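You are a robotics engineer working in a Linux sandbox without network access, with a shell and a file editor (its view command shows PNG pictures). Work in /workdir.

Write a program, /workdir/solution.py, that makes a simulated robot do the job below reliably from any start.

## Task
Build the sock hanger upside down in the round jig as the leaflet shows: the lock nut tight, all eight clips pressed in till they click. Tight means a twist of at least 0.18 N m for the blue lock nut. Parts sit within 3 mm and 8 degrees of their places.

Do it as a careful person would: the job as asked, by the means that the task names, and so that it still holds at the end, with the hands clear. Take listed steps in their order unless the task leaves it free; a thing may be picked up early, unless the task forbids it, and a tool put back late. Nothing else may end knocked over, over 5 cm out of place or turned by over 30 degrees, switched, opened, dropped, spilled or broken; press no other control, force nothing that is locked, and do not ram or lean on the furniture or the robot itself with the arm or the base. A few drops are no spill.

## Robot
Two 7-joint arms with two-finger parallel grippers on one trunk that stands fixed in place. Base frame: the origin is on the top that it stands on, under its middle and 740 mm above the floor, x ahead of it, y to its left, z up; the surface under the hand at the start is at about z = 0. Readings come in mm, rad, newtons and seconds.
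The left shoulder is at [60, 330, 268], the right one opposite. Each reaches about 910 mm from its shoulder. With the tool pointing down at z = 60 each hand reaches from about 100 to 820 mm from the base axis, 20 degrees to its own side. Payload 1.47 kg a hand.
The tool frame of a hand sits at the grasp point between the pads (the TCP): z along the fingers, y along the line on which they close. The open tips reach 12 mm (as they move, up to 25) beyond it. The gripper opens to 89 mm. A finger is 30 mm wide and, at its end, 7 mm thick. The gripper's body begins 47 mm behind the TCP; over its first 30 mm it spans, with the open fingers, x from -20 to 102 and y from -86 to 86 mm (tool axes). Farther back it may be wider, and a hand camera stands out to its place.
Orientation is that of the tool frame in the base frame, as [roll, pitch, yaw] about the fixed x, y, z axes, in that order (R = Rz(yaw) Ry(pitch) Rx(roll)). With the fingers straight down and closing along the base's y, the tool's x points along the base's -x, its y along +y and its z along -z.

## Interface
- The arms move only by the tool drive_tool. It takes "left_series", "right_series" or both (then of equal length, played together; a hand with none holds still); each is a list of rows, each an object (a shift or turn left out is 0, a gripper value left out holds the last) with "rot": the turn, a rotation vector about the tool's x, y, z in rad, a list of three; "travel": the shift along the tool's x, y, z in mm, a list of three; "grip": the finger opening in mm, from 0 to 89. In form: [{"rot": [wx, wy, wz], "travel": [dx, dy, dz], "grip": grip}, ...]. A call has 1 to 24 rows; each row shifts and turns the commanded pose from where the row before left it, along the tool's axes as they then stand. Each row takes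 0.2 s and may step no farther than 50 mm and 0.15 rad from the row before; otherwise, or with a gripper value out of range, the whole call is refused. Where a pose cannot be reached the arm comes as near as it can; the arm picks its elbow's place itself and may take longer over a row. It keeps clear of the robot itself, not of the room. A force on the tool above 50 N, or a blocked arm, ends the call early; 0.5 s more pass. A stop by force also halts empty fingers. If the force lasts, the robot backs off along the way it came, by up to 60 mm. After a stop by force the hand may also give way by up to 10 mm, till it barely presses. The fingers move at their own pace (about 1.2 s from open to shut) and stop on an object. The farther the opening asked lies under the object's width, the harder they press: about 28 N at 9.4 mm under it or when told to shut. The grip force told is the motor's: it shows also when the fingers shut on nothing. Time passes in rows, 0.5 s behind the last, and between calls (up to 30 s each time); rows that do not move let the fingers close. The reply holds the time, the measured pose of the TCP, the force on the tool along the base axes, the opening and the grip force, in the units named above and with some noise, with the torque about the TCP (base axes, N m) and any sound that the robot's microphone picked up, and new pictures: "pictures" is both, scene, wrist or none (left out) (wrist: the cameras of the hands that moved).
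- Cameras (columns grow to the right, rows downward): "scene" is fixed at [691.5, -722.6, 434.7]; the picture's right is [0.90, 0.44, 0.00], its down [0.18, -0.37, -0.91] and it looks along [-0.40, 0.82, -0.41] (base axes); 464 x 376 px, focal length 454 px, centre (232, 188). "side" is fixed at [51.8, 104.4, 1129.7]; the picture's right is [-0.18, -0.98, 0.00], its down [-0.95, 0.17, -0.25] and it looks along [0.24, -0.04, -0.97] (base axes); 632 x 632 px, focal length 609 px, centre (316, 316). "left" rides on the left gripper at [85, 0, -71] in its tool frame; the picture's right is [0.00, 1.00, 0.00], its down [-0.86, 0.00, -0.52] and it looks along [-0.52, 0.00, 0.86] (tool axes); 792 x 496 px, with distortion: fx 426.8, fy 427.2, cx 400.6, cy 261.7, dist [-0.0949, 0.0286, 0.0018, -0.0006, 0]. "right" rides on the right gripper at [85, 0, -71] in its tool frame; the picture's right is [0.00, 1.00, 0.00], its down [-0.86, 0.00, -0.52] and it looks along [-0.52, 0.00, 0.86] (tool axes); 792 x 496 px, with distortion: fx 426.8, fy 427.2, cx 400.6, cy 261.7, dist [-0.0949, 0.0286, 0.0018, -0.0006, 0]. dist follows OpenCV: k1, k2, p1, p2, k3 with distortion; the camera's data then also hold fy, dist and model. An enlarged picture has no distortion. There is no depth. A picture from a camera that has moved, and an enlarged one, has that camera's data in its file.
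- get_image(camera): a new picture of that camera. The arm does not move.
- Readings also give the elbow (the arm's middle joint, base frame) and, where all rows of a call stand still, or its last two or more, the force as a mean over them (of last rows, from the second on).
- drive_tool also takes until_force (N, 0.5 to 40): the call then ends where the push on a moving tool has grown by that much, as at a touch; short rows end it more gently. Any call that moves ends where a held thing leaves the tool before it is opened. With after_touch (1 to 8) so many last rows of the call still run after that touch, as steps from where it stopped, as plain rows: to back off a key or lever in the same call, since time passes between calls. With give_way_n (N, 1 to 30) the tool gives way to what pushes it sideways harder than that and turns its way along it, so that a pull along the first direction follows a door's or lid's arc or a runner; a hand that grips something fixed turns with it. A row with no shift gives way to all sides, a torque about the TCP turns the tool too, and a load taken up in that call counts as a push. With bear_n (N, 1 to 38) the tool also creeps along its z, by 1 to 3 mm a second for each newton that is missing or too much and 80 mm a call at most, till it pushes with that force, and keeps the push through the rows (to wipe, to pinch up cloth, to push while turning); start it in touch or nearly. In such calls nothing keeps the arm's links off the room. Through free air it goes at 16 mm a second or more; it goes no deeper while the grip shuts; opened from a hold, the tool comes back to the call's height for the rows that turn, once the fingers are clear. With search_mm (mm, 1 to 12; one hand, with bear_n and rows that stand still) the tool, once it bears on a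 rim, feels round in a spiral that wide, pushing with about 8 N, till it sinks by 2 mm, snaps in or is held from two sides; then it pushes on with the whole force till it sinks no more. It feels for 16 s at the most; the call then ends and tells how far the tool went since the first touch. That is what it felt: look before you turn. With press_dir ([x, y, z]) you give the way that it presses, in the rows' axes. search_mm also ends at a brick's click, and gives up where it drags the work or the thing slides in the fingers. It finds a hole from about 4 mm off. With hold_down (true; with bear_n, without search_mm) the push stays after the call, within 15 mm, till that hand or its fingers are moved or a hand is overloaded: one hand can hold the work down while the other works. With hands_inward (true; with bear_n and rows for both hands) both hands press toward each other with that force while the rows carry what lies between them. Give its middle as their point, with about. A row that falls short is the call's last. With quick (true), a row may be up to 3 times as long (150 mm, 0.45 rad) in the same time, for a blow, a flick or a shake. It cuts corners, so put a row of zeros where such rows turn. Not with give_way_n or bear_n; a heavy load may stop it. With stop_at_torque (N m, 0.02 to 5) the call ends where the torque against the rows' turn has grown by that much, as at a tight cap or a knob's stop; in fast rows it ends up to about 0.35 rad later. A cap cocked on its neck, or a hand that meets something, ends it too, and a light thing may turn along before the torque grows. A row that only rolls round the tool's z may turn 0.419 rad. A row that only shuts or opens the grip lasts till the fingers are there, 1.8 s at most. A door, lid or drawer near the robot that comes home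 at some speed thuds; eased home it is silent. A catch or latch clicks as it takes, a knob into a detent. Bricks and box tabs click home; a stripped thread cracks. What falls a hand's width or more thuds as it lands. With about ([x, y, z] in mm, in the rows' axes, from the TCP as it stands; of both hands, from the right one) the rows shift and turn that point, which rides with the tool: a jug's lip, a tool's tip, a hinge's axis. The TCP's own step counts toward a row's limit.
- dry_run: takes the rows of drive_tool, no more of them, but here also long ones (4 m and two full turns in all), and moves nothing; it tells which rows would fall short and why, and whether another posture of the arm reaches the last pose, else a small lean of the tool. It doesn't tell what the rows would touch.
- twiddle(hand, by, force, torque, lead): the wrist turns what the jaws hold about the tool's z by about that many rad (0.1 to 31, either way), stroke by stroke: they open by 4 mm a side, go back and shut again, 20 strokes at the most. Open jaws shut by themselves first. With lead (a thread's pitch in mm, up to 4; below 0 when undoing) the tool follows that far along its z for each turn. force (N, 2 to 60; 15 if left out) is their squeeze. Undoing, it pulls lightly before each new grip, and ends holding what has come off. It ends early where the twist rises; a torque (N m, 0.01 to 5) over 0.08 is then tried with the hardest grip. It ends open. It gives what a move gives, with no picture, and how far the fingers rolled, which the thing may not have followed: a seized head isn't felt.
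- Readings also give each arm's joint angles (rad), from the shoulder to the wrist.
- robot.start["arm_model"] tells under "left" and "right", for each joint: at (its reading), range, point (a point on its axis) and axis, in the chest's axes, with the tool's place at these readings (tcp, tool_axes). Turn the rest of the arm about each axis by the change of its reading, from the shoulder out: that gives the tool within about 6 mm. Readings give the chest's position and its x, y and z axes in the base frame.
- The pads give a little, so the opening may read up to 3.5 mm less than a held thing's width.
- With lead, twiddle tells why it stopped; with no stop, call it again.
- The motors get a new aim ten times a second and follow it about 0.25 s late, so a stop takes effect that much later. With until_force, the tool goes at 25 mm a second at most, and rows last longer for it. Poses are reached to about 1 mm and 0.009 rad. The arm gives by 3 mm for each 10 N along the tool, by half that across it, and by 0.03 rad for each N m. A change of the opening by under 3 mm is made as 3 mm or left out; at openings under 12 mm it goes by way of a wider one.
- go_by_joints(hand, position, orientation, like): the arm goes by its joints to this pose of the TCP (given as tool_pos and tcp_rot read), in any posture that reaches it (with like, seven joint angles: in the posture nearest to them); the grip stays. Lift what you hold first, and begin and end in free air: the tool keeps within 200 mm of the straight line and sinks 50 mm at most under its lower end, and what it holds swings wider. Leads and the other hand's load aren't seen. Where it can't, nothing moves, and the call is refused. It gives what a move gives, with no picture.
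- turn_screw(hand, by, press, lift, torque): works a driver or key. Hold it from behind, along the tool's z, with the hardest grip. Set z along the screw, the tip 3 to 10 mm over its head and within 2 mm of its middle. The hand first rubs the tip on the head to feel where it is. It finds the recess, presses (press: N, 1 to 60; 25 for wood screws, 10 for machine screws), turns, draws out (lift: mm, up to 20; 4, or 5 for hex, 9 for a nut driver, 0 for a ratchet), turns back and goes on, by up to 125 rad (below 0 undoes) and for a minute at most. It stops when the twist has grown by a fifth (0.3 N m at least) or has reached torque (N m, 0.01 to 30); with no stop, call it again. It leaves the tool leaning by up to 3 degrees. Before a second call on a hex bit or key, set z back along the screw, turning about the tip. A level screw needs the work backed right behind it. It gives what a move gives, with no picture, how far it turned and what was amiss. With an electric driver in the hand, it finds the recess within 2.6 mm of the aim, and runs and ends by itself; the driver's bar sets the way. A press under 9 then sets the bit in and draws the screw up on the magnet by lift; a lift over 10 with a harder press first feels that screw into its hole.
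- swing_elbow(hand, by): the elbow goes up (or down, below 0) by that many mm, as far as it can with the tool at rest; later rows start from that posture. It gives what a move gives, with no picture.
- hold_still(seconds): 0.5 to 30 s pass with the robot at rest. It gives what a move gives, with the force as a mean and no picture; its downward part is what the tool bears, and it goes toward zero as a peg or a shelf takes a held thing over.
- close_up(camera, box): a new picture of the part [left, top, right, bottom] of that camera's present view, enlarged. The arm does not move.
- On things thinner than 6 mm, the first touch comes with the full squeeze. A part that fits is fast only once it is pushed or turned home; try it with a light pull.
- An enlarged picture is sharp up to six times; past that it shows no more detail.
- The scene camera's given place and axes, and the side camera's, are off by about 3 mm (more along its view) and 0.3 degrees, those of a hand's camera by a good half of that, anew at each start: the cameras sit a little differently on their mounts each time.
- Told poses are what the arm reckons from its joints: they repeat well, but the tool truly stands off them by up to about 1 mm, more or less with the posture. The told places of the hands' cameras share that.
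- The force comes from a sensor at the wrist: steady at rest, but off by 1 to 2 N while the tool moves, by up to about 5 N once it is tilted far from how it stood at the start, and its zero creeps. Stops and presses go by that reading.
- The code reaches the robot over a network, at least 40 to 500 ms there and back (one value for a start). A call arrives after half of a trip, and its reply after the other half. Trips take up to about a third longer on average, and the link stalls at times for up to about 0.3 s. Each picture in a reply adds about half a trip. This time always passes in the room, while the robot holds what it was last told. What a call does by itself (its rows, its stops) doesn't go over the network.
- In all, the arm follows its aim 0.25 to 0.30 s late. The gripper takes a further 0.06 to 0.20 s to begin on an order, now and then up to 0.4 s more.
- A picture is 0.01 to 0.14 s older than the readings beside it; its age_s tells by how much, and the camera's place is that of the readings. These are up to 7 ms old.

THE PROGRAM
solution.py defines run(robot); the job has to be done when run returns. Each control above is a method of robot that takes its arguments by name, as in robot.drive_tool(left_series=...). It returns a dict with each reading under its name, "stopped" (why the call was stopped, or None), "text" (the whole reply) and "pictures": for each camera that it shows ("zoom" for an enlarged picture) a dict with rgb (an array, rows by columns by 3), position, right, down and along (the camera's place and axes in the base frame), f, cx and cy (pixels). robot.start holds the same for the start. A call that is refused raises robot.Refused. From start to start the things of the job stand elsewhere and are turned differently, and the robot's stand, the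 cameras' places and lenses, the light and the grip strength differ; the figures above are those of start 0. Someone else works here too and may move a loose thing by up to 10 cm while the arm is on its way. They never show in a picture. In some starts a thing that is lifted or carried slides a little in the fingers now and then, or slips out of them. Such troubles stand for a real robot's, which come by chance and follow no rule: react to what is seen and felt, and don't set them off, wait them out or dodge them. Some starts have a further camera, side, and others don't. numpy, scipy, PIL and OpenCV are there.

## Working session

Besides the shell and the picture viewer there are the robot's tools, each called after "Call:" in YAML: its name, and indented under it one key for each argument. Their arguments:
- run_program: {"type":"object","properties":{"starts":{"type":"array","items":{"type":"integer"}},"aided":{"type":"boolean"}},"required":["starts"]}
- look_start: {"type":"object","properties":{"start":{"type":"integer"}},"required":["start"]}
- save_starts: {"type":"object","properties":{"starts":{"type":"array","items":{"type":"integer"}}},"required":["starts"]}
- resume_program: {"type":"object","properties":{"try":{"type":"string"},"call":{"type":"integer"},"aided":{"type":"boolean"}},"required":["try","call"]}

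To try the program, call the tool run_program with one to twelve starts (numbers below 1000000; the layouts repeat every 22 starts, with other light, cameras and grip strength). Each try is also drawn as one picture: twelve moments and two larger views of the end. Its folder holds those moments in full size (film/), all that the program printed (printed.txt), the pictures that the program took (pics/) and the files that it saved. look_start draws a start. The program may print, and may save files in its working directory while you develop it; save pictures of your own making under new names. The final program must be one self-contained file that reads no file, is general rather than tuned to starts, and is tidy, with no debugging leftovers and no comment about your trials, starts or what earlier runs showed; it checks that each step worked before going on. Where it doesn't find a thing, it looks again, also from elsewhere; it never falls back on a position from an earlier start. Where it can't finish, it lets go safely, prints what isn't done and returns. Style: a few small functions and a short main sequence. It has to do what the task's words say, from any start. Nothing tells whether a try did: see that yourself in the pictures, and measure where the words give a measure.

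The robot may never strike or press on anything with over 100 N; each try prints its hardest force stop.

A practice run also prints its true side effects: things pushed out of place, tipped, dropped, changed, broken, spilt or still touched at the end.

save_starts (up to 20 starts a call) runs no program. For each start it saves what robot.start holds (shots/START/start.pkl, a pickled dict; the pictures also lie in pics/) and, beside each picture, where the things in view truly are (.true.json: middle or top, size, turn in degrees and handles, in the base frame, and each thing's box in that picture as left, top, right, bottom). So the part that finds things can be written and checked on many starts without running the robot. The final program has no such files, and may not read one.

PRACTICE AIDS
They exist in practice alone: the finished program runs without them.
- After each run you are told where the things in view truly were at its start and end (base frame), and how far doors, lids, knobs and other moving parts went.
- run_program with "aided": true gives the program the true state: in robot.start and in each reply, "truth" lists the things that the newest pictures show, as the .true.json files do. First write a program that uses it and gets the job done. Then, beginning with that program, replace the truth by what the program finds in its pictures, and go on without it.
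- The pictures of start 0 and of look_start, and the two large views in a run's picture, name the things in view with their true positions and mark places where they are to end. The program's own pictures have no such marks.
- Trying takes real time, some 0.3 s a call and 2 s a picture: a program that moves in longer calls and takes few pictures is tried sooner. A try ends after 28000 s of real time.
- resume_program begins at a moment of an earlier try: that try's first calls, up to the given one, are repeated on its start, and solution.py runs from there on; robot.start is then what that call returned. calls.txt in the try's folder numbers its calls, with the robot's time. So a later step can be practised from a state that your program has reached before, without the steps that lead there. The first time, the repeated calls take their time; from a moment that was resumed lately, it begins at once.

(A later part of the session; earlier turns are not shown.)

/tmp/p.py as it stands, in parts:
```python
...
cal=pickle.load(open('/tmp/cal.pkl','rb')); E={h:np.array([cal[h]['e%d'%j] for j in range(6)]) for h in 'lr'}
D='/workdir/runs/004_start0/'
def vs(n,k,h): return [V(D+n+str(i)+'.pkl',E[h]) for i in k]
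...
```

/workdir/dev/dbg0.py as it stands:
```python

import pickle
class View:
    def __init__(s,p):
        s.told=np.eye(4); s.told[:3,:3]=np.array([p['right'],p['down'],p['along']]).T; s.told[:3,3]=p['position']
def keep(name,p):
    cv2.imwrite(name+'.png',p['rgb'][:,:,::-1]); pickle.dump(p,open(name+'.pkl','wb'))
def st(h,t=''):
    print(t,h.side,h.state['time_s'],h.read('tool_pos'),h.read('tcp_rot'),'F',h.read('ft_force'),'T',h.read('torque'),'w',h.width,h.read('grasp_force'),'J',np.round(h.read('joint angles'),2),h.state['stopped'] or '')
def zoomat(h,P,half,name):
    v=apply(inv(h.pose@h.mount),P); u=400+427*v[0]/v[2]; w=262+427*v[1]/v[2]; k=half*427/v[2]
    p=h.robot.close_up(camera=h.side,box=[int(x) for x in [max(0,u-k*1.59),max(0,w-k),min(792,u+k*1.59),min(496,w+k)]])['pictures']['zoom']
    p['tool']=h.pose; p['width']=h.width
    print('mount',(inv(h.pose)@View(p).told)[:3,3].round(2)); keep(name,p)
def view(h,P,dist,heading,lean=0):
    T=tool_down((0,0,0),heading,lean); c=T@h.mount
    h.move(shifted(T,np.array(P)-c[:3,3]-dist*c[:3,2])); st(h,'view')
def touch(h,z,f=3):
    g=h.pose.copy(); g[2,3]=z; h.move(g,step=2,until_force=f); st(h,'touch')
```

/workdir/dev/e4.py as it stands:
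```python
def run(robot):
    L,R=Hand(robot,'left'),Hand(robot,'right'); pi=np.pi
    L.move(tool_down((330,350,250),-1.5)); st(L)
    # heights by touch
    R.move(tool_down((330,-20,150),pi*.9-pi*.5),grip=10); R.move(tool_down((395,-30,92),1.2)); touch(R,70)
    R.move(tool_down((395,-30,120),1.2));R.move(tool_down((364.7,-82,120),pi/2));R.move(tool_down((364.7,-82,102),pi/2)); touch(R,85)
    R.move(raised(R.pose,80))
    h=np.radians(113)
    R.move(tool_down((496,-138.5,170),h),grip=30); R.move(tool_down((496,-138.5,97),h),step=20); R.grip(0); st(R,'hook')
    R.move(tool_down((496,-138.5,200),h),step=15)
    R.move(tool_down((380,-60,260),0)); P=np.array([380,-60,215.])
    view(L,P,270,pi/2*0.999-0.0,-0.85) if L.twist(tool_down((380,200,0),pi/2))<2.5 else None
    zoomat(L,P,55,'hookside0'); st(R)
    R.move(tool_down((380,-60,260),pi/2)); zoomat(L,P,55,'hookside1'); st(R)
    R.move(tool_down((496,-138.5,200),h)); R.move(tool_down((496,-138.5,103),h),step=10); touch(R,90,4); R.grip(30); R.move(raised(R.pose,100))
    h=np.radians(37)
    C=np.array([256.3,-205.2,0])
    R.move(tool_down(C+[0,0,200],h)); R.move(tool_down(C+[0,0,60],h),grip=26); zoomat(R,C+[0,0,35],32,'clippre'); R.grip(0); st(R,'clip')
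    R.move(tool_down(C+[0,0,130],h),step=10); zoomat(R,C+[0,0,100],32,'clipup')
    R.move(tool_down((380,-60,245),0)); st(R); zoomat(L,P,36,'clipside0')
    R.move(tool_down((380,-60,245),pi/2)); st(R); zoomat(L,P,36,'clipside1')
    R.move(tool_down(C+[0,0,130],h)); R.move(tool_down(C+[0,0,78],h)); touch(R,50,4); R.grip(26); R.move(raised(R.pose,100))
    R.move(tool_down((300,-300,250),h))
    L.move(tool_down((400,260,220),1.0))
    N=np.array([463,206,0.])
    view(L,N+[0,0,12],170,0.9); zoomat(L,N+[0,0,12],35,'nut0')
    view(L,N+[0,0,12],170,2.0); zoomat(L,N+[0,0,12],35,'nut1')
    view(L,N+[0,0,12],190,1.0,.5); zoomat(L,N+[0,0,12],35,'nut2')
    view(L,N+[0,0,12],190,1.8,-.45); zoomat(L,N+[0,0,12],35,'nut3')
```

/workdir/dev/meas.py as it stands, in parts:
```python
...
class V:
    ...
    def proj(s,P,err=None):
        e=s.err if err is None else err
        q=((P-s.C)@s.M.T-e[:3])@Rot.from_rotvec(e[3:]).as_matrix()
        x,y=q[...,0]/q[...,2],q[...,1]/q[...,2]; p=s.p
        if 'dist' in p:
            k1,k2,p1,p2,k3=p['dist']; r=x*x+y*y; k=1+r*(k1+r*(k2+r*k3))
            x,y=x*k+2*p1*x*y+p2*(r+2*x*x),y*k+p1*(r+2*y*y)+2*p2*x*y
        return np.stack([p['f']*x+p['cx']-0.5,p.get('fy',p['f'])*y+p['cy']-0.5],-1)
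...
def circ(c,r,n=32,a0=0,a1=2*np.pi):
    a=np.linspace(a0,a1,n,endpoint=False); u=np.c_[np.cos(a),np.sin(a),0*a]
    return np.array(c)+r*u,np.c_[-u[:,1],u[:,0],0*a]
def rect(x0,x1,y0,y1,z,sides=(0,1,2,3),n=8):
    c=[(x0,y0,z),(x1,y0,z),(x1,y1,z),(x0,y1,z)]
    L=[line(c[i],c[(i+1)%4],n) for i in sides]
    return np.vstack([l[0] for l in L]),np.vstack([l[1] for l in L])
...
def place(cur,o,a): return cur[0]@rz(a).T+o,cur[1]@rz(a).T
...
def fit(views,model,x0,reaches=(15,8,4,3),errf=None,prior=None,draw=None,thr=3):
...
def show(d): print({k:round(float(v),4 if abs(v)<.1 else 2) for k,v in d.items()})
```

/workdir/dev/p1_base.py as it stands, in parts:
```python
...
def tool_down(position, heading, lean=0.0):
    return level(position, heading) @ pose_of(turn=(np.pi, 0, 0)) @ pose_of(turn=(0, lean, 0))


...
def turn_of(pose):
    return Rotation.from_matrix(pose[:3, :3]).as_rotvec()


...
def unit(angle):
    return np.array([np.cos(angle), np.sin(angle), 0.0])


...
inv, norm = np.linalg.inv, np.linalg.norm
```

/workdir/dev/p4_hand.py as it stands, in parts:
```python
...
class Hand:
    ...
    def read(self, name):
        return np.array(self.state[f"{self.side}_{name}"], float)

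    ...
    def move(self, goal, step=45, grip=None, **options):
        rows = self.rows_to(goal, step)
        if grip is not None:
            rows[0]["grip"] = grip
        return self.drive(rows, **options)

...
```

View /tmp/a.png

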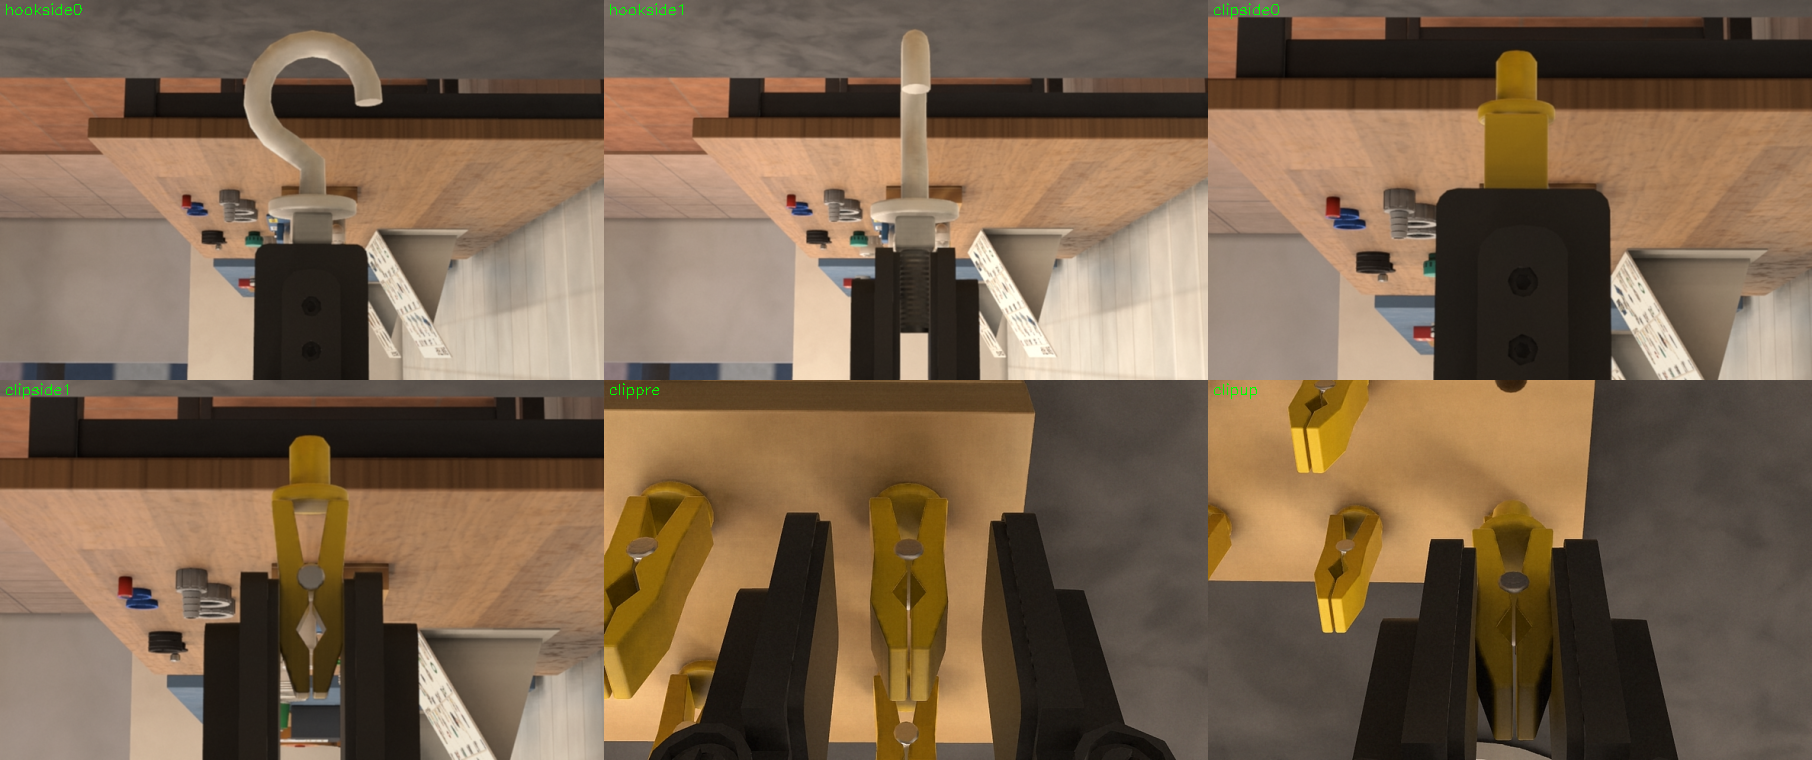

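```bash
cd /workdir; cat > /tmp/r.py <<'E'
exec(open('/tmp/p.py').read().split('def hub')[0])
def rect_im(v,o,ex,ez,xr,zr,s=8,grid=5):
    xs=np.arange(xr[0],xr[1],1/s); zs=np.arange(zr[1],zr[0],-1/s)
    P=np.array(o)+xs[None,:,None]*np.array(ex)+zs[:,None,None]*np.array(ez)
    u=v.proj(P.reshape(-1,3)).reshape(len(zs),len(xs),2).astype(np.float32)
    im=cv2.remap(v.p['rgb'][:,:,::-1].copy(),u[...,0],u[...,1],cv2.INTER_CUBIC)
    for x in range(int(np.ceil(xr[0]/grid))*grid,xr[1],grid):
        for z in range(int(np.ceil(zr[0]/grid))*grid,zr[1],grid):
            c=(int((x-xr[0])*s),int((zr[1]-z)*s)); cv2.circle(im,c,1,(255,0,0) if x%10 or z%10 else (0,0,255),-1)
        if x%10==0: cv2.putText(im,str(x),(int((x-xr[0])*s)-8,im.shape[0]-3),0,.35,(255,255,255),1)
    for z in range(int(np.ceil(zr[0]/10))*10,zr[1],10): cv2.putText(im,str(z),(0,int((zr[1]-z)*s)+4),0,.35,(255,255,255),1)
    return im
D='/workdir/runs/005_start0/'
l=lambda n:V(D+n+'.pkl',E['l'])
a=rect_im(l('hookside0'),[379.5,-59,259.4-96.7],[1,0,0],[0,0,1],(-30,30),(-5,100),6)
b=rect_im(l('hookside1'),[379.8,-59,260.7-96.7],[1,0,0],[0,0,1],(-18,18),(-5,100),6)
c=rect_im(l('clipside0'),[379,-59+7,244.9-59.5],[1,0,0],[0,0,1],(-15,15),(0,63),10)
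d=rect_im(l('clipside1'),[378.7,-59+5,245.2-59.5],[1,0,0],[0,0,1],(-15,15),(0,63),10)
D='/workdir/runs/004_start0/'
o=[363.74,50.38,72]
e=rect_im(l('rest2'),o,[0,1,0],[-1,0,0],(95,145),(-15,16),10)
f=rect_im(l('rest3'),[363.74-9,50.38,0],[0,1,0],[0,0,1],(95,145),(53,85),10)
cv2.imwrite('/tmp/a.png',np.hstack([a,b,c,d,np.vstack([e,f])]))
D='/workdir/runs/003_start0/'
def rest(d,v):
    o=np.array([364.69,48.98,0]); out=[]
    for k in range(8):
        t='o' if k%2 else 't'; f=lambda c:place(c,o,k*np.pi/4+.003)
        out+=[(f(rect(d[t+'0'],d[t+'1'],s*d['c']-d['t'],s*d['c']+d['t'],d['fz'],n=3)),'orange' if k%2 else 'teal',1) for s in (-1,1)]
        out+=[(f(rect(d[t+'r0'],d[t+'r1'],-d['w'],d['w'],71,n=4)),'lum',0)]
    out.append((circ(o+[0,0,57],d['R'],60),'lum',1))
    return out
show(fit([V(D+n+'.pkl',E['r']) for n in ['jr4','jr5']],rest,dict(o0=69,o1=79,t0=105,t1=115,c=7,t=2.2,fz=75,or0=68,or1=100,tr0=104,tr1=136,w=9,R=144),(6,4,3),thr=2))
E
python3 /tmp/r.py
```

```text
mad [0.51  0.407] [367, 361]
{'o0': 66.63, 'o1': 78.73, 't0': 102.75, 't1': 114.91, 'c': 6.83, 't': 2.37, 'fz': 74.4, 'or0': 66.55, 'or1': 99.85, 'tr0': 102.9, 'tr1': 136.21, 'w': 8.85, 'R': 145.32}
```

View /tmp/a.png

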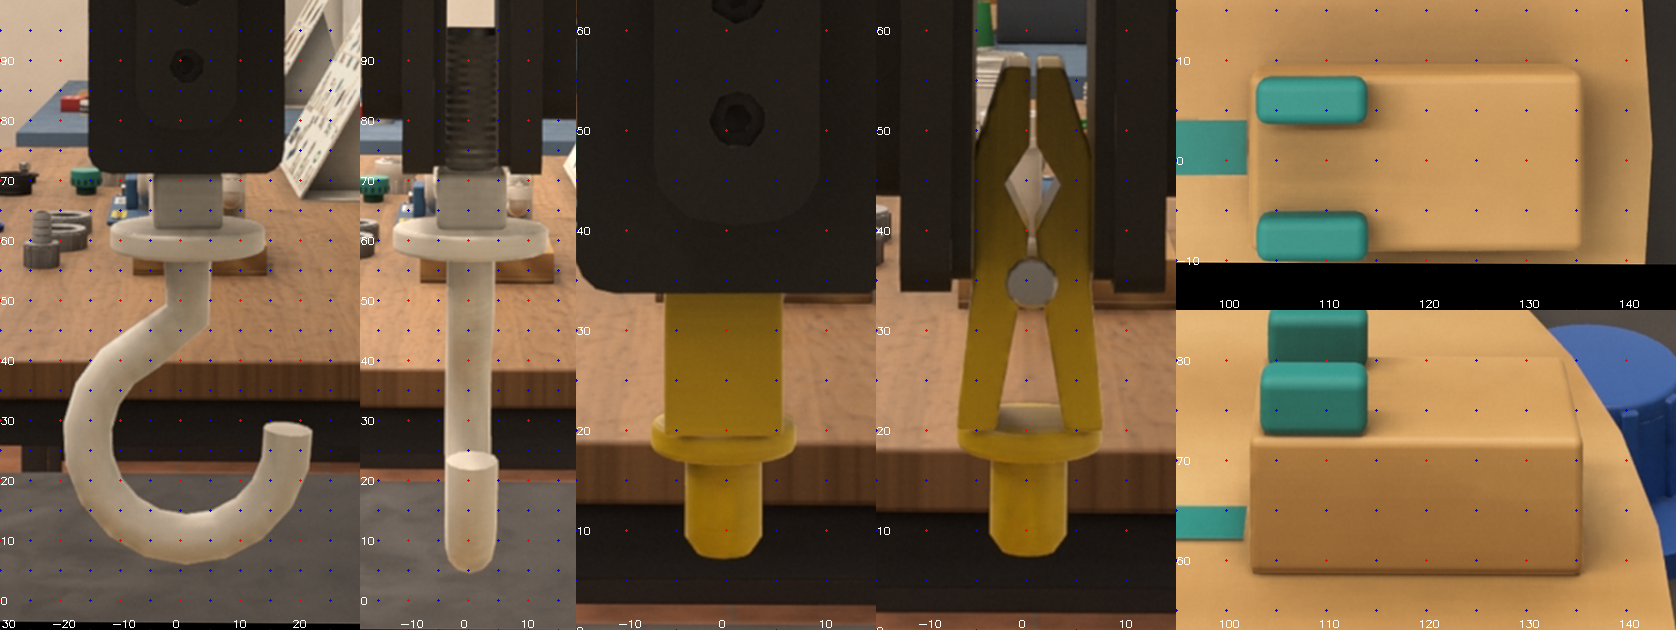

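```bash
cd /workdir; cat > /tmp/c.py <<'E'
import pickle,cv2,numpy as np,json,sys
sys.path.insert(0,'/workdir/dev')
from meas import V
ims=[]
for i in range(20):
    s=pickle.load(open(f'shots/{i}/start.pkl','rb'))
    for h in ('left','right'):
        rgb=s['pictures'][h]['rgb']; hsv=cv2.cvtColor(cv2.GaussianBlur(rgb,(0,0),1).astype(np.float32)/255,cv2.COLOR_RGB2HSV)
        H,S,Vv=hsv.transpose(2,0,1)
        top=np.zeros(H.shape,bool); top[:320]=1
        def q(m):
            m=cv2.erode((m&top).astype(np.uint8),np.ones((3,3)))>0
            return '%3.0f/%.2f/%.2f'%(np.median(H[m]),np.median(S[m]),np.median(Vv[m])) if m.sum()>20 else '      -      '
        t=np.median(rgb[(S<.3)&(Vv<.55)&top],0)
        if i%2==0 or h=='left':print(i,h[0],'tab',t,'wood',q((H>29)&(H<43)&(S>.35)&(S<.65)&(Vv>.5)),'or',q((H<30)&(S>.68)&(Vv>.4)),'teal',q((H>150)&(H<190)&(S>.35)),'ye',q((H>40)&(H<60)&(S>.7)),'bl',q((H>200)&(H<240)&(S>.4)))
        if i in (1,6,8,9,15,17): ims.append(cv2.resize(rgb[:,:,::-1],(396,248),interpolation=cv2.INTER_AREA))
cv2.imwrite('/tmp/a.png',np.vstack([np.hstack(ims[r:r+4]) for r in range(0,12,4)]))
import glob
from collections import defaultdict
P=defaultdict(list)
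for i in range(20):
    seen=set()
    for f in glob.glob(f'shots/{i}/pics/*.true.json'):
        for t in json.load(open(f))['things']:
            k=(t['name'],tuple(t['centre']))
            if k not in seen: seen.add(k); P[t['name']].append(t['centre'][:2]+[t['yaw'],np.hypot(t['centre'][0]-60,abs(t['centre'][1])-330)])
for k,v in P.items(): print(k,len(v),np.min(v,0).round(),np.max(v,0).round())
E
python3 /tmp/c.py
```

```text
0 l tab [61. 55. 50.] wood  33/0.52/0.74 or  24/0.82/0.72 teal 170/0.54/0.43 ye       -       bl 221/0.57/0.34
0 r tab [86. 78. 70.] wood  33/0.54/0.85 or  26/0.83/0.98 teal 169/0.58/0.61 ye       -       bl       -      
1 l tab [62. 60. 57.] wood  36/0.46/0.80 or  26/0.80/0.80 teal 174/0.58/0.53 ye       -       bl 220/0.63/0.51
2 l tab [72. 67. 62.] wood  34/0.50/0.84 or  26/0.80/0.85 teal 171/0.57/0.53 ye  43/0.94/0.63 bl 219/0.61/0.53
2 r tab [85. 78. 70.] wood  34/0.53/0.81 or  27/0.79/0.88 teal 167/0.56/0.55 ye  44/0.81/0.84 bl 219/0.62/0.45
3 l tab [76. 71. 67.] wood  33/0.48/0.89 or  25/0.80/0.90 teal 174/0.57/0.56 ye  43/0.91/0.68 bl 220/0.62/0.55
4 l tab [58. 55. 52.] wood  34/0.47/0.74 or  25/0.80/0.71 teal 175/0.59/0.44 ye       -       bl 221/0.63/0.44
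4 r tab [78. 75. 74.] wood  34/0.46/0.78 or  26/0.78/0.86 teal 176/0.59/0.57 ye  44/0.82/0.78 bl 220/0.68/0.45
5 l tab [59. 56. 53.] wood  34/0.48/0.77 or  25/0.80/0.78 teal 174/0.57/0.47 ye       -       bl 221/0.62/0.48
6 l tab [70. 73. 73.] wood  40/0.41/0.79 or  29/0.77/0.78 teal 179/0.60/0.56 ye  48/0.87/0.60 bl 219/0.67/0.60
6 r tab [99. 96. 90.] wood  37/0.47/0.91 or  28/0.76/0.95 teal 172/0.57/0.69 ye  44/0.78/0.82 bl 219/0.62/0.50
7 l tab [61. 60. 58.] wood  36/0.45/0.76 or  26/0.79/0.77 teal 176/0.57/0.51 ye       -       bl 220/0.64/0.47
8 l tab [54. 49. 44.] wood  34/0.52/0.67 or  25/0.82/0.68 teal 169/0.56/0.40 ye       -       bl 219/0.59/0.35
8 r tab [92. 88. 82.] wood  36/0.50/0.86 or  27/0.81/0.96 teal 170/0.60/0.64 ye       -       bl 219/0.60/0.48
9 l tab [68. 65. 63.] wood  35/0.46/0.88 or  25/0.79/0.78 teal 175/0.54/0.55 ye  43/0.88/0.59 bl 221/0.60/0.47
10 l tab [66. 61. 54.] wood  34/0.51/0.82 or  25/0.81/0.84 teal 169/0.57/0.53 ye       -       bl 220/0.56/0.43
10 r tab [81. 79. 74.] wood  36/0.48/0.76 or  27/0.78/0.85 teal 173/0.58/0.46 ye       -       bl 219/0.62/0.54
11 l tab [68. 65. 61.] wood  36/0.49/0.80 or  26/0.81/0.82 teal 171/0.55/0.50 ye  42/0.87/0.54 bl 219/0.61/0.48
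12 l tab [56. 54. 53.] wood  35/0.45/0.69 or  26/0.79/0.73 teal 176/0.55/0.45 ye       -       bl 221/0.62/0.47
12 r tab [93. 88. 83.] wood  34/0.49/0.90 or  27/0.80/0.98 teal 173/0.59/0.66 ye  43/0.87/0.81 bl 220/0.63/0.58
13 l tab [63. 60. 56.] wood  34/0.48/0.78 or  25/0.80/0.75 teal 172/0.56/0.49 ye       -       bl 220/0.62/0.49
14 l tab [63. 63. 53.] wood  32/0.57/1.00 or  23/0.81/0.77 teal 155/0.44/0.53 ye       -       bl 223/0.46/0.43
14 r tab [65. 62. 57.] wood  35/0.51/0.67 or  26/0.80/0.78 teal 171/0.58/0.48 ye       -       bl 219/0.63/0.39
15 l tab [65. 64. 64.] wood  36/0.42/0.85 or  26/0.79/0.82 teal 178/0.56/0.62 ye       -       bl 221/0.64/0.55
16 l tab [53. 51. 49.] wood  36/0.47/0.69 or  26/0.81/0.73 teal 174/0.59/0.44 ye       -       bl 220/0.65/0.47
16 r tab [82. 75. 70.] wood  33/0.52/0.78 or  26/0.81/0.92 teal 172/0.59/0.58 ye  44/0.80/0.85 bl 223/0.54/0.42
17 l tab [63. 61. 60.] wood  34/0.45/0.78 or  25/0.79/0.77 teal 177/0.58/0.50 ye  43/0.92/0.56 bl 220/0.65/0.48
18 l tab [66. 62. 58.] wood  35/0.48/0.84 or  26/0.81/0.78 teal 172/0.57/0.51 ye       -       bl 220/0.62/0.49
18 r tab [81. 71. 63.] wood  32/0.56/0.78 or  26/0.79/0.88 teal 168/0.56/0.56 ye       -       bl 224/0.51/0.46
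19 l tab [65. 63. 64.] wood  34/0.42/0.85 or  25/0.79/0.85 teal 181/0.58/0.57 ye       -       bl 222/0.65/0.58
white hanger hook 20 [ 393. -341. -126.  387.] [567. -55. -59. 564.]
grey pinned hub 20 [ 334. -471. -127.  303.] [ 540. -171.  -54.  489.]
long teal arm 80 [ 125.  -10. -129.  110.] [493. 414. -57. 455.]
short orange arm 80 [ 113.  179. -127.  101.] [507. 569. -52. 466.]
yellow swivel clip 120 [ 127. -457. -128.  127.] [368. -50. -51. 369.]
```

View /tmp/a.png

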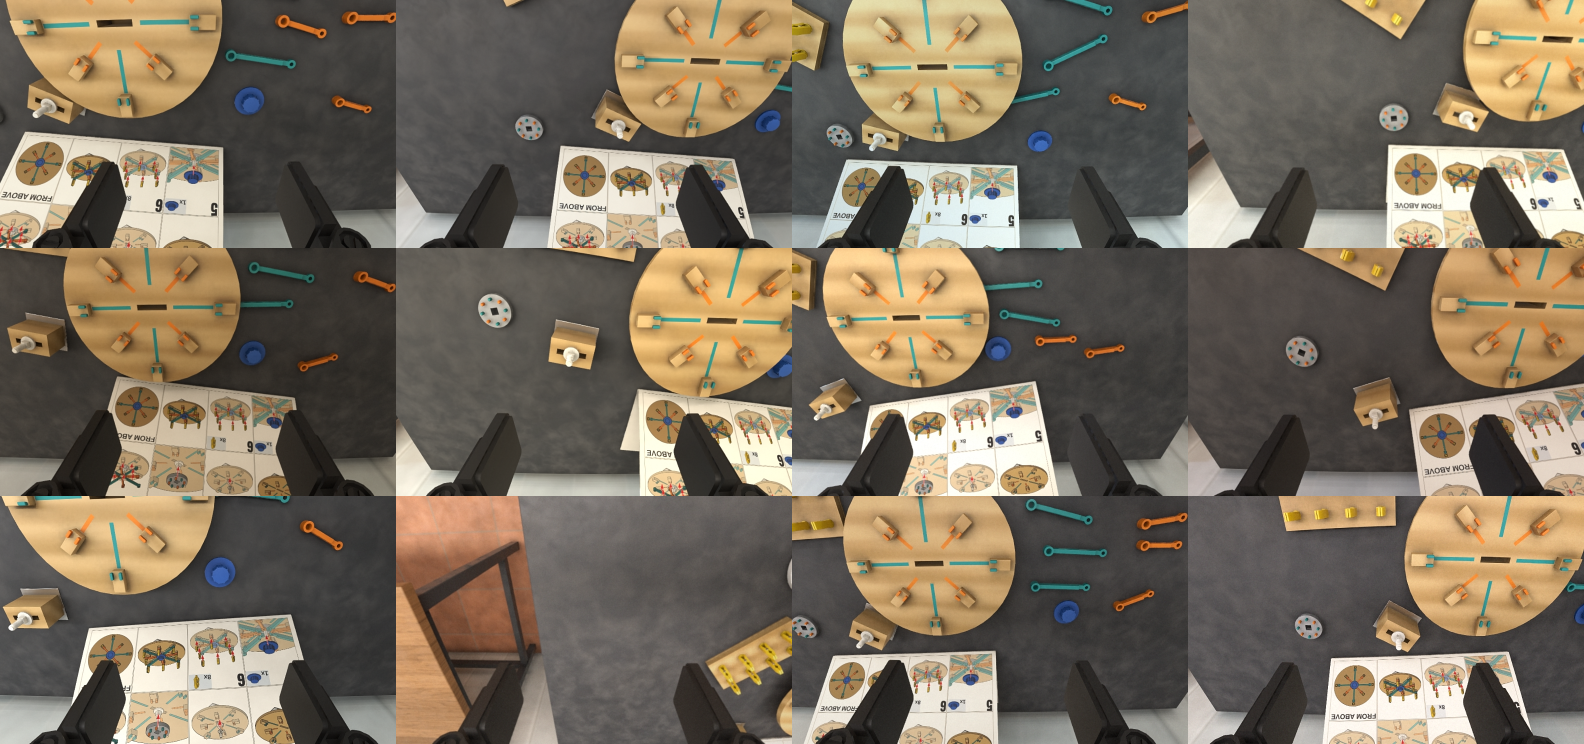

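```bash
cd /workdir; cat > dev/e5.py <<'E'
def run(robot):
    L,R=Hand(robot,'left'),Hand(robot,'right'); pi=np.pi
    R.move(tool_down((330,-350,250),0))
    import re
    for az in (-50,0,60):
        a=np.radians(az)
        L.move(tool_down(L.shoulder+260*unit(a)+[0,0,150],a)); st(L)
        for rel in (-135,-90,-45,0,45,90,135):
            out=[]
            for r in (100,120,140,160,180,200):
                way=[L.pose]+[tool_down(L.shoulder+r*unit(a)+[0,0,z],a+np.radians(rel)) for z in (120,28)]
                steps=[inv(p)@q for p,q in zip(way,way[1:])]
                t=robot.dry_run(left_series=[{"travel": s[:3, 3].tolist(), "rot": turn_of(s).tolist()} for s in steps])['text']
                out.append('%d:%s'%(r,'ok' if 'every row' in t else t.replace('left hand would fall short: ','').replace(' (1 is at the shoulder)','').replace('another posture of the arm reaches the last pose','AP')))
            print(az,rel,' | '.join(out))
E
cat dev/p1_base.py dev/p4_hand.py dev/dbg0.py dev/e5.py > solution.py
```

```text
(no output)
```

Call:
run_program:
  starts: [0]

```text
start 0: the program ran to its end; ended at 19 s after 130 calls; force stops 0; side effects: none; picture: runs/006_start0/film.png
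truly, at the start (base frame, mm): white hanger hook middle [496.0, -138.0, 50.0], turned -67.0 degrees; grey pinned hub middle [468.0, -280.0, 9.0], turned -86.0 degrees; long teal arm middle [215.0, 243.0, 8.0], turned -73.0 degrees; short orange arm middle [116.0, 433.0, 8.0], turned -85.0 degrees; long teal arm middle [281.0, 300.0, 8.0], turned -102.0 degrees; short orange arm middle [253.0, 479.0, 8.0], turned -52.0 degrees; long teal arm middle [342.0, 274.0, 8.0], turned -79.0 degrees; short orange arm middle [333.0, 463.0, 8.0], turned -95.0 degrees; long teal arm middle [412.0, 315.0, 8.0], turned -66.0 degrees; short orange arm middle [477.0, 446.0, 8.0], turned -64.0 degrees; yellow swivel clip middle [133.0, -125.0, 31.0], turned -53.0 degrees; yellow swivel clip middle [161.0, -161.0, 31.0], turned -53.0 degrees; yellow swivel clip middle [188.0, -198.0, 31.0], turned -53.0 degrees; yellow swivel clip middle [216.0, -235.0, 31.0], turned -53.0 degrees; yellow swivel clip middle [174.0, -95.0, 31.0], turned -53.0 degrees; yellow swivel clip middle [201.0, -132.0, 31.0], turned -53.0 degrees
truly, at the end (base frame, mm): white hanger hook middle [496.0, -138.0, 50.0], turned -67.0 degrees; grey pinned hub middle [468.0, -280.0, 9.0], turned -86.0 degrees; long teal arm middle [215.0, 243.0, 8.0], turned -73.0 degrees; short orange arm middle [116.0, 433.0, 8.0], turned -85.0 degrees; long teal arm middle [281.0, 300.0, 8.0], turned -102.0 degrees; short orange arm middle [253.0, 479.0, 8.0], turned -52.0 degrees; long teal arm middle [342.0, 274.0, 8.0], turned -79.0 degrees; short orange arm middle [333.0, 463.0, 8.0], turned -95.0 degrees; long teal arm middle [412.0, 315.0, 8.0], turned -66.0 degrees; short orange arm middle [477.0, 446.0, 8.0], turned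 -64.0 degrees; yellow swivel clip middle [133.0, -125.0, 31.0], turned -53.0 degrees; yellow swivel clip middle [161.0, -161.0, 31.0], turned -53.0 degrees; yellow swivel clip middle [188.0, -198.0, 31.0], turned -53.0 degrees; yellow swivel clip middle [216.0, -235.0, 31.0], turned -53.0 degrees; yellow swivel clip middle [174.0, -95.0, 31.0], turned -53.0 degrees; yellow swivel clip middle [201.0, -132.0, 31.0], turned -53.0 degrees
 mm and 0.087 rad; no clear posture reaches the last pose from here) | 120:row 2 (row 2: joint 2, 4 at its end; short by 91.0 mm and 0.0 rad; no clear posture reaches the last pose from here) | 140:row 2 (row 2: joint 2, 4 at its end; short by 68.0 mm and 0.0 rad; AP) | 160:row 2 (row 2: joint 2, 4 at its end; short by 35.0 mm and 0.0 rad; AP) | 180:ok | 200:ok
60 0 100:row 1, 2 (row 1: the arm would meet the robot's body; short by 27.0 mm and 0.0 rad; no clear posture reaches the last pose from here; it does with the tool turned by [-0.506, -0.14, 0.0] rad about the base axes) | 120:row 1, 2 (row 1: the arm would meet the robot's body; short by 6.0 mm and 0.0 rad; no clear posture reaches the last pose from here; it does with the tool turned by [-0.244, -0.07, 0.0] rad about the base axes) | 140:row 2 (row 2: joint 2, 4 at its end; short by 68.0 mm and 0.0 rad; AP) | 160:row 2 (row 2: joint 2, 4 at its end; short by 35.0 mm and 0.0 rad; AP) | 180:ok | 200:ok
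60 45 100:row 1, 2 (row 1: joint 2, 4 at its end; short by 18.0 mm and 0.087 rad; no clear posture reaches the last pose from here) | 120:row 2 (row 2: joint 2, 4 at its end; short by 91.0 mm and 0.0 rad; AP) | 140:row 2 (row 2: joint 2, 4 at its end; short by 68.0 mm and 0.0 rad; AP) | 160:row 2 (row 2: joint 2, 4 at its end; short by 35.0 mm and 0.0 rad; AP) | 180:ok | 200:ok
60 90 100:row 1, 2 (row 1: the arm would meet the robot's body; short by 47.0 mm and 0.454 rad; no clear posture reaches the last pose from here) | 120:row 1, 2 (row 1: the arm would meet the robot's body; short by 30.0 mm and 0.332 rad; no clear posture reaches the last pose from here) | 140:row 1, 2 (row 1: the arm would meet the robot's body; short by 15.0 mm and 0.175 rad; no clear posture reaches the last pose from here; it does with the tool turned by [-0.227, 0.122, 0.0] rad about the base axes) | 160:row 2 (row 2: joint 2, 4 at its end; short by 35.0 mm and 0.0 rad; AP) | 180:ok | 200:ok
60 135 100:row 1, 2 (row 1: the arm would meet the robot's body; short by 56.0 mm and 0.82 rad; no clear posture reaches the last pose from here) | 120:row 1, 2 (row 1: the arm would meet the robot's body; short by 29.0 mm and 0.489 rad; no clear posture reaches the last pose from here) | 140:row 2 (row 2: joint 4, 7 at its end; short by 82.0 mm and 0.0 rad; AP) | 160:row 2 (row 2: joint 4, 7 at its end; short by 58.0 mm and 0.0 rad; AP) | 180:row 2 (row 2: the arm would meet the robot's body; short by 22.0 mm and 0.0 rad; AP) | 200:ok
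```

```bash
cd /workdir; head -9 runs/006_start0/printed.txt | cut -c1-700
```

```text
 left 8.9 [226.8 131.6 149.4] [-3.14   0.005 -0.869] F [-0.1  0.2  0. ] T [-0.03 -0.01  0.  ] w 88.8 0.0 J [ 0.5  -0.71  0.38  2.84  0.29  1.   -0.24] 
-50 -135 100:row 1, 2 (row 1: the arm would meet the robot's body; short by 57.0 mm and 0.82 rad; no clear posture reaches the last pose from here) | 120:row 2 (row 2: joint 2, 4 at its end; short by 93.0 mm and 0.0 rad; no clear posture reaches the last pose from here) | 140:row 2 (row 2: joint 2, 4 at its end; short by 70.0 mm and 0.0 rad; AP) | 160:row 2 (row 2: joint 2, 4 at its end; short by 41.0 mm and 0.0 rad; AP) | 180:ok | 200:ok
-50 -90 100:row 1, 2 (row 1: the arm would meet the robot's body; short by 48.0 mm and 0.471 rad; no clear posture reaches the last pose from here) | 120:row 1, 2 (row 1: the arm would meet the robot's body; short by 32.0 mm and 0.349 rad; no clear posture reaches the last pose from here) | 140:row 1, 2 (row 1: the arm would meet the robot's body; short by 15.0 mm and 0.192 rad; no clear posture reaches the last pose from here; it does with the tool turned by [0.209, 0.175, 0.0] rad about the base axes) | 160:row 2 (row 2: joint 2, 4 at its end; short by 41.0 mm and 0.0 rad; no clear posture reaches the last pose from here; it does with the tool turned by [0.017, 0.262, 0.0] rad about the ba
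-50 -45 100:row 1, 2 (row 1: joint 2, 4 at its end; short by 19.0 mm and 0.087 rad; no clear posture reaches the last pose from here) | 120:row 2 (row 2: joint 2, 4 at its end; short by 93.0 mm and 0.0 rad; AP) | 140:row 2 (row 2: joint 2, 4 at its end; short by 70.0 mm and 0.0 rad; AP) | 160:row 2 (row 2: joint 2, 4 at its end; short by 41.0 mm and 0.0 rad; AP) | 180:ok | 200:ok
-50 0 100:row 1, 2 (row 1: the arm would meet the robot's body; short by 28.0 mm and 0.0 rad; no clear posture reaches the last pose from here; it does with the tool turned by [0.209, 0.175, 0.0] rad about the base axes) | 120:row 1, 2 (row 1: the arm would meet the robot's body; short by 6.0 mm and 0.0 rad; no clear posture reaches the last pose from here; it does with the tool turned by [0.175, -0.209, 0.0] rad about the base axes) | 140:row 2 (row 2: joint 2, 4 at its end; short by 70.0 mm and 0.0 rad; AP) | 160:row 2 (row 2: joint 2, 4 at its end; short by 41.0 mm and 0.0 rad; AP) | 180:ok | 200:ok
-50 45 100:row 1, 2 (row 1: joint 2, 4 at its end; short by 19.0 mm and 0.087 rad; no clear posture reaches the last pose from here) | 120:row 2 (row 2: joint 2, 4 at its end; short by 93.0 mm and 0.0 rad; no clear posture reaches the last pose from here) | 140:row 2 (row 2: joint 2, 4 at its end; short by 70.0 mm and 0.0 rad; AP) | 160:row 2 (row 2: joint 2, 4 at its end; short by 41.0 mm and 0.0 rad; AP) | 180:row 2 (row 2: the arm would meet the robot's body; short by 23.0 mm and 0.0 rad; AP) | 200:ok
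-50 90 100:row 1, 2 (row 1: the arm would meet the robot's body; short by 49.0 mm and 0.471 rad; no clear posture reaches the last pose from here) | 120:row 1, 2 (row 1: the arm would meet the robot's body; short by 29.0 mm and 0.314 rad; no clear posture reaches the last pose from here) | 140:row 1, 2 (row 1: the arm would meet the robot's body; short by 14.0 mm and 0.175 rad; no clear posture reaches the last pose from here; it does with the tool turned by [0.209, 0.175, 0.0] rad about the base axes) | 160:row 2 (row 2: joint 2, 4 at its end; short by 41.0 mm and 0.0 rad; no clear posture reaches the last pose from here; it does with the tool turned by [0.209, 0.175, 0.0] rad about the bas
-50 135 100:row 1, 2 (row 1: the arm would meet the robot's body; short by 60.0 mm and 0.873 rad; no clear posture reaches the last pose from here) | 120:row 1, 2 (row 1: the arm would meet the robot's body; short by 31.0 mm and 0.506 rad; no clear posture reaches the last pose from here; it does with the tool turned by [0.209, 0.175, 0.0] rad about the base axes) | 140:row 2 (row 2: joint 4, 7 at its end; short by 85.0 mm and 0.0 rad; AP) | 160:row 2 (row 2: joint 4, 7 at its end; short by 58.0 mm and 0.0 rad; AP) | 180:row 2 (row 2: the arm would meet the robot's body; short by 22.0 mm and 0.0 rad; AP) | 200:ok
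 left 13.1 [321.  329.3 149.1] [ 3.138e+00  3.000e-03 -1.000e-03] F [ 0.1  0.  -0.2] T [ 0.    0.02 -0.01] w 88.8 0.1 J [-0.08 -0.66  0.09  2.85  0.07  0.96 -0.06] 
```

```bash
cd /workdir; cat > /tmp/c.py <<'E'
import json,glob,numpy as np
for i in range(20):
    seen=set(); out=[]
    for f in glob.glob(f'shots/{i}/pics/*.true.json'):
        for t in json.load(open(f))['things']:
            k=(t['name'],tuple(t['centre']))
            if k in seen: continue
            seen.add(k); x,y=t['centre'][:2]; d=np.array([x-60,y-330*np.sign(y)]); r=np.hypot(*d)
            if r<200: out.append('%s r%.0f az%.0f off%.0f'%(t['name'].split()[1],r,np.degrees(np.arctan2(d[1],d[0])),(t['yaw']-np.degrees(np.arctan2(d[1],d[0]))+90)%180-90))
    print(i,'; '.join(out))
E
python3 /tmp/c.py
```

```text
0 teal r178 az-29 off-44; orange r117 az61 off34; swivel r197 az59 off68; swivel r184 az46 off81; swivel r183 az31 off-84
1 teal r115 az-37 off-39; swivel r190 az50 off59; swivel r172 az37 off72; swivel r164 az21 off88
2 teal r146 az-6 off57; orange r161 az50 off35; swivel r190 az6 off79
3 teal r200 az-39 off-18; orange r165 az15 off-67; swivel r188 az19 off48; swivel r160 az7 off60
4 teal r171 az-63 off-57; orange r101 az3 off67; swivel r174 az14 off58; swivel r155 az-1 off73; swivel r148 az-18 off-90
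5 teal r184 az-51 off-64; orange r132 az11 off79; swivel r172 az44 off8; swivel r127 az41 off11
6 teal r181 az-49 off-24; orange r134 az48 off46; orange r162 az36 off53; swivel r174 az14 off44
7 orange r181 az10 off85; swivel r187 az43 off50; swivel r161 az31 off62; swivel r146 az14 off79; swivel r143 az-4 off-83
8 teal r132 az-23 off-35; orange r166 az38 off73; swivel r194 az45 off36; swivel r159 az35 off46
9 teal r117 az11 off81; orange r177 az71 off-18; teal r197 az10 off81
10 teal r184 az-57 off-9; orange r181 az49 off55; swivel r197 az52 off50; swivel r170 az41 off61; swivel r154 az26 off76; swivel r151 az8 off-86
11 teal r146 az-35 off-86; orange r167 az25 off88; swivel r191 az40 off71
12 teal r162 az-12 off-83; orange r142 az68 off7
13 teal r152 az-50 off-44; orange r127 az15 off42; orange r189 az43 off11; swivel r192 az62 off33; swivel r155 az52 off43
14 teal r110 az-5 off74; orange r144 az58 off20; swivel r166 az61 off16
15 orange r160 az-70 off-35; swivel r143 az-8 off-43; swivel r180 az-18 off-33; swivel r181 az3 off-54
16 teal r119 az-29 off87; orange r115 az48 off31
17 orange r150 az32 off37
18 teal r134 az-15 off69; orange r160 az36 off36; swivel r187 az25 off79; swivel r184 az10 off-86; swivel r192 az-4 off-72
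19 teal r126 az-26 off-73; orange r190 az26 off49; swivel r192 az60 off-8; swivel r147 az63 off-11
```

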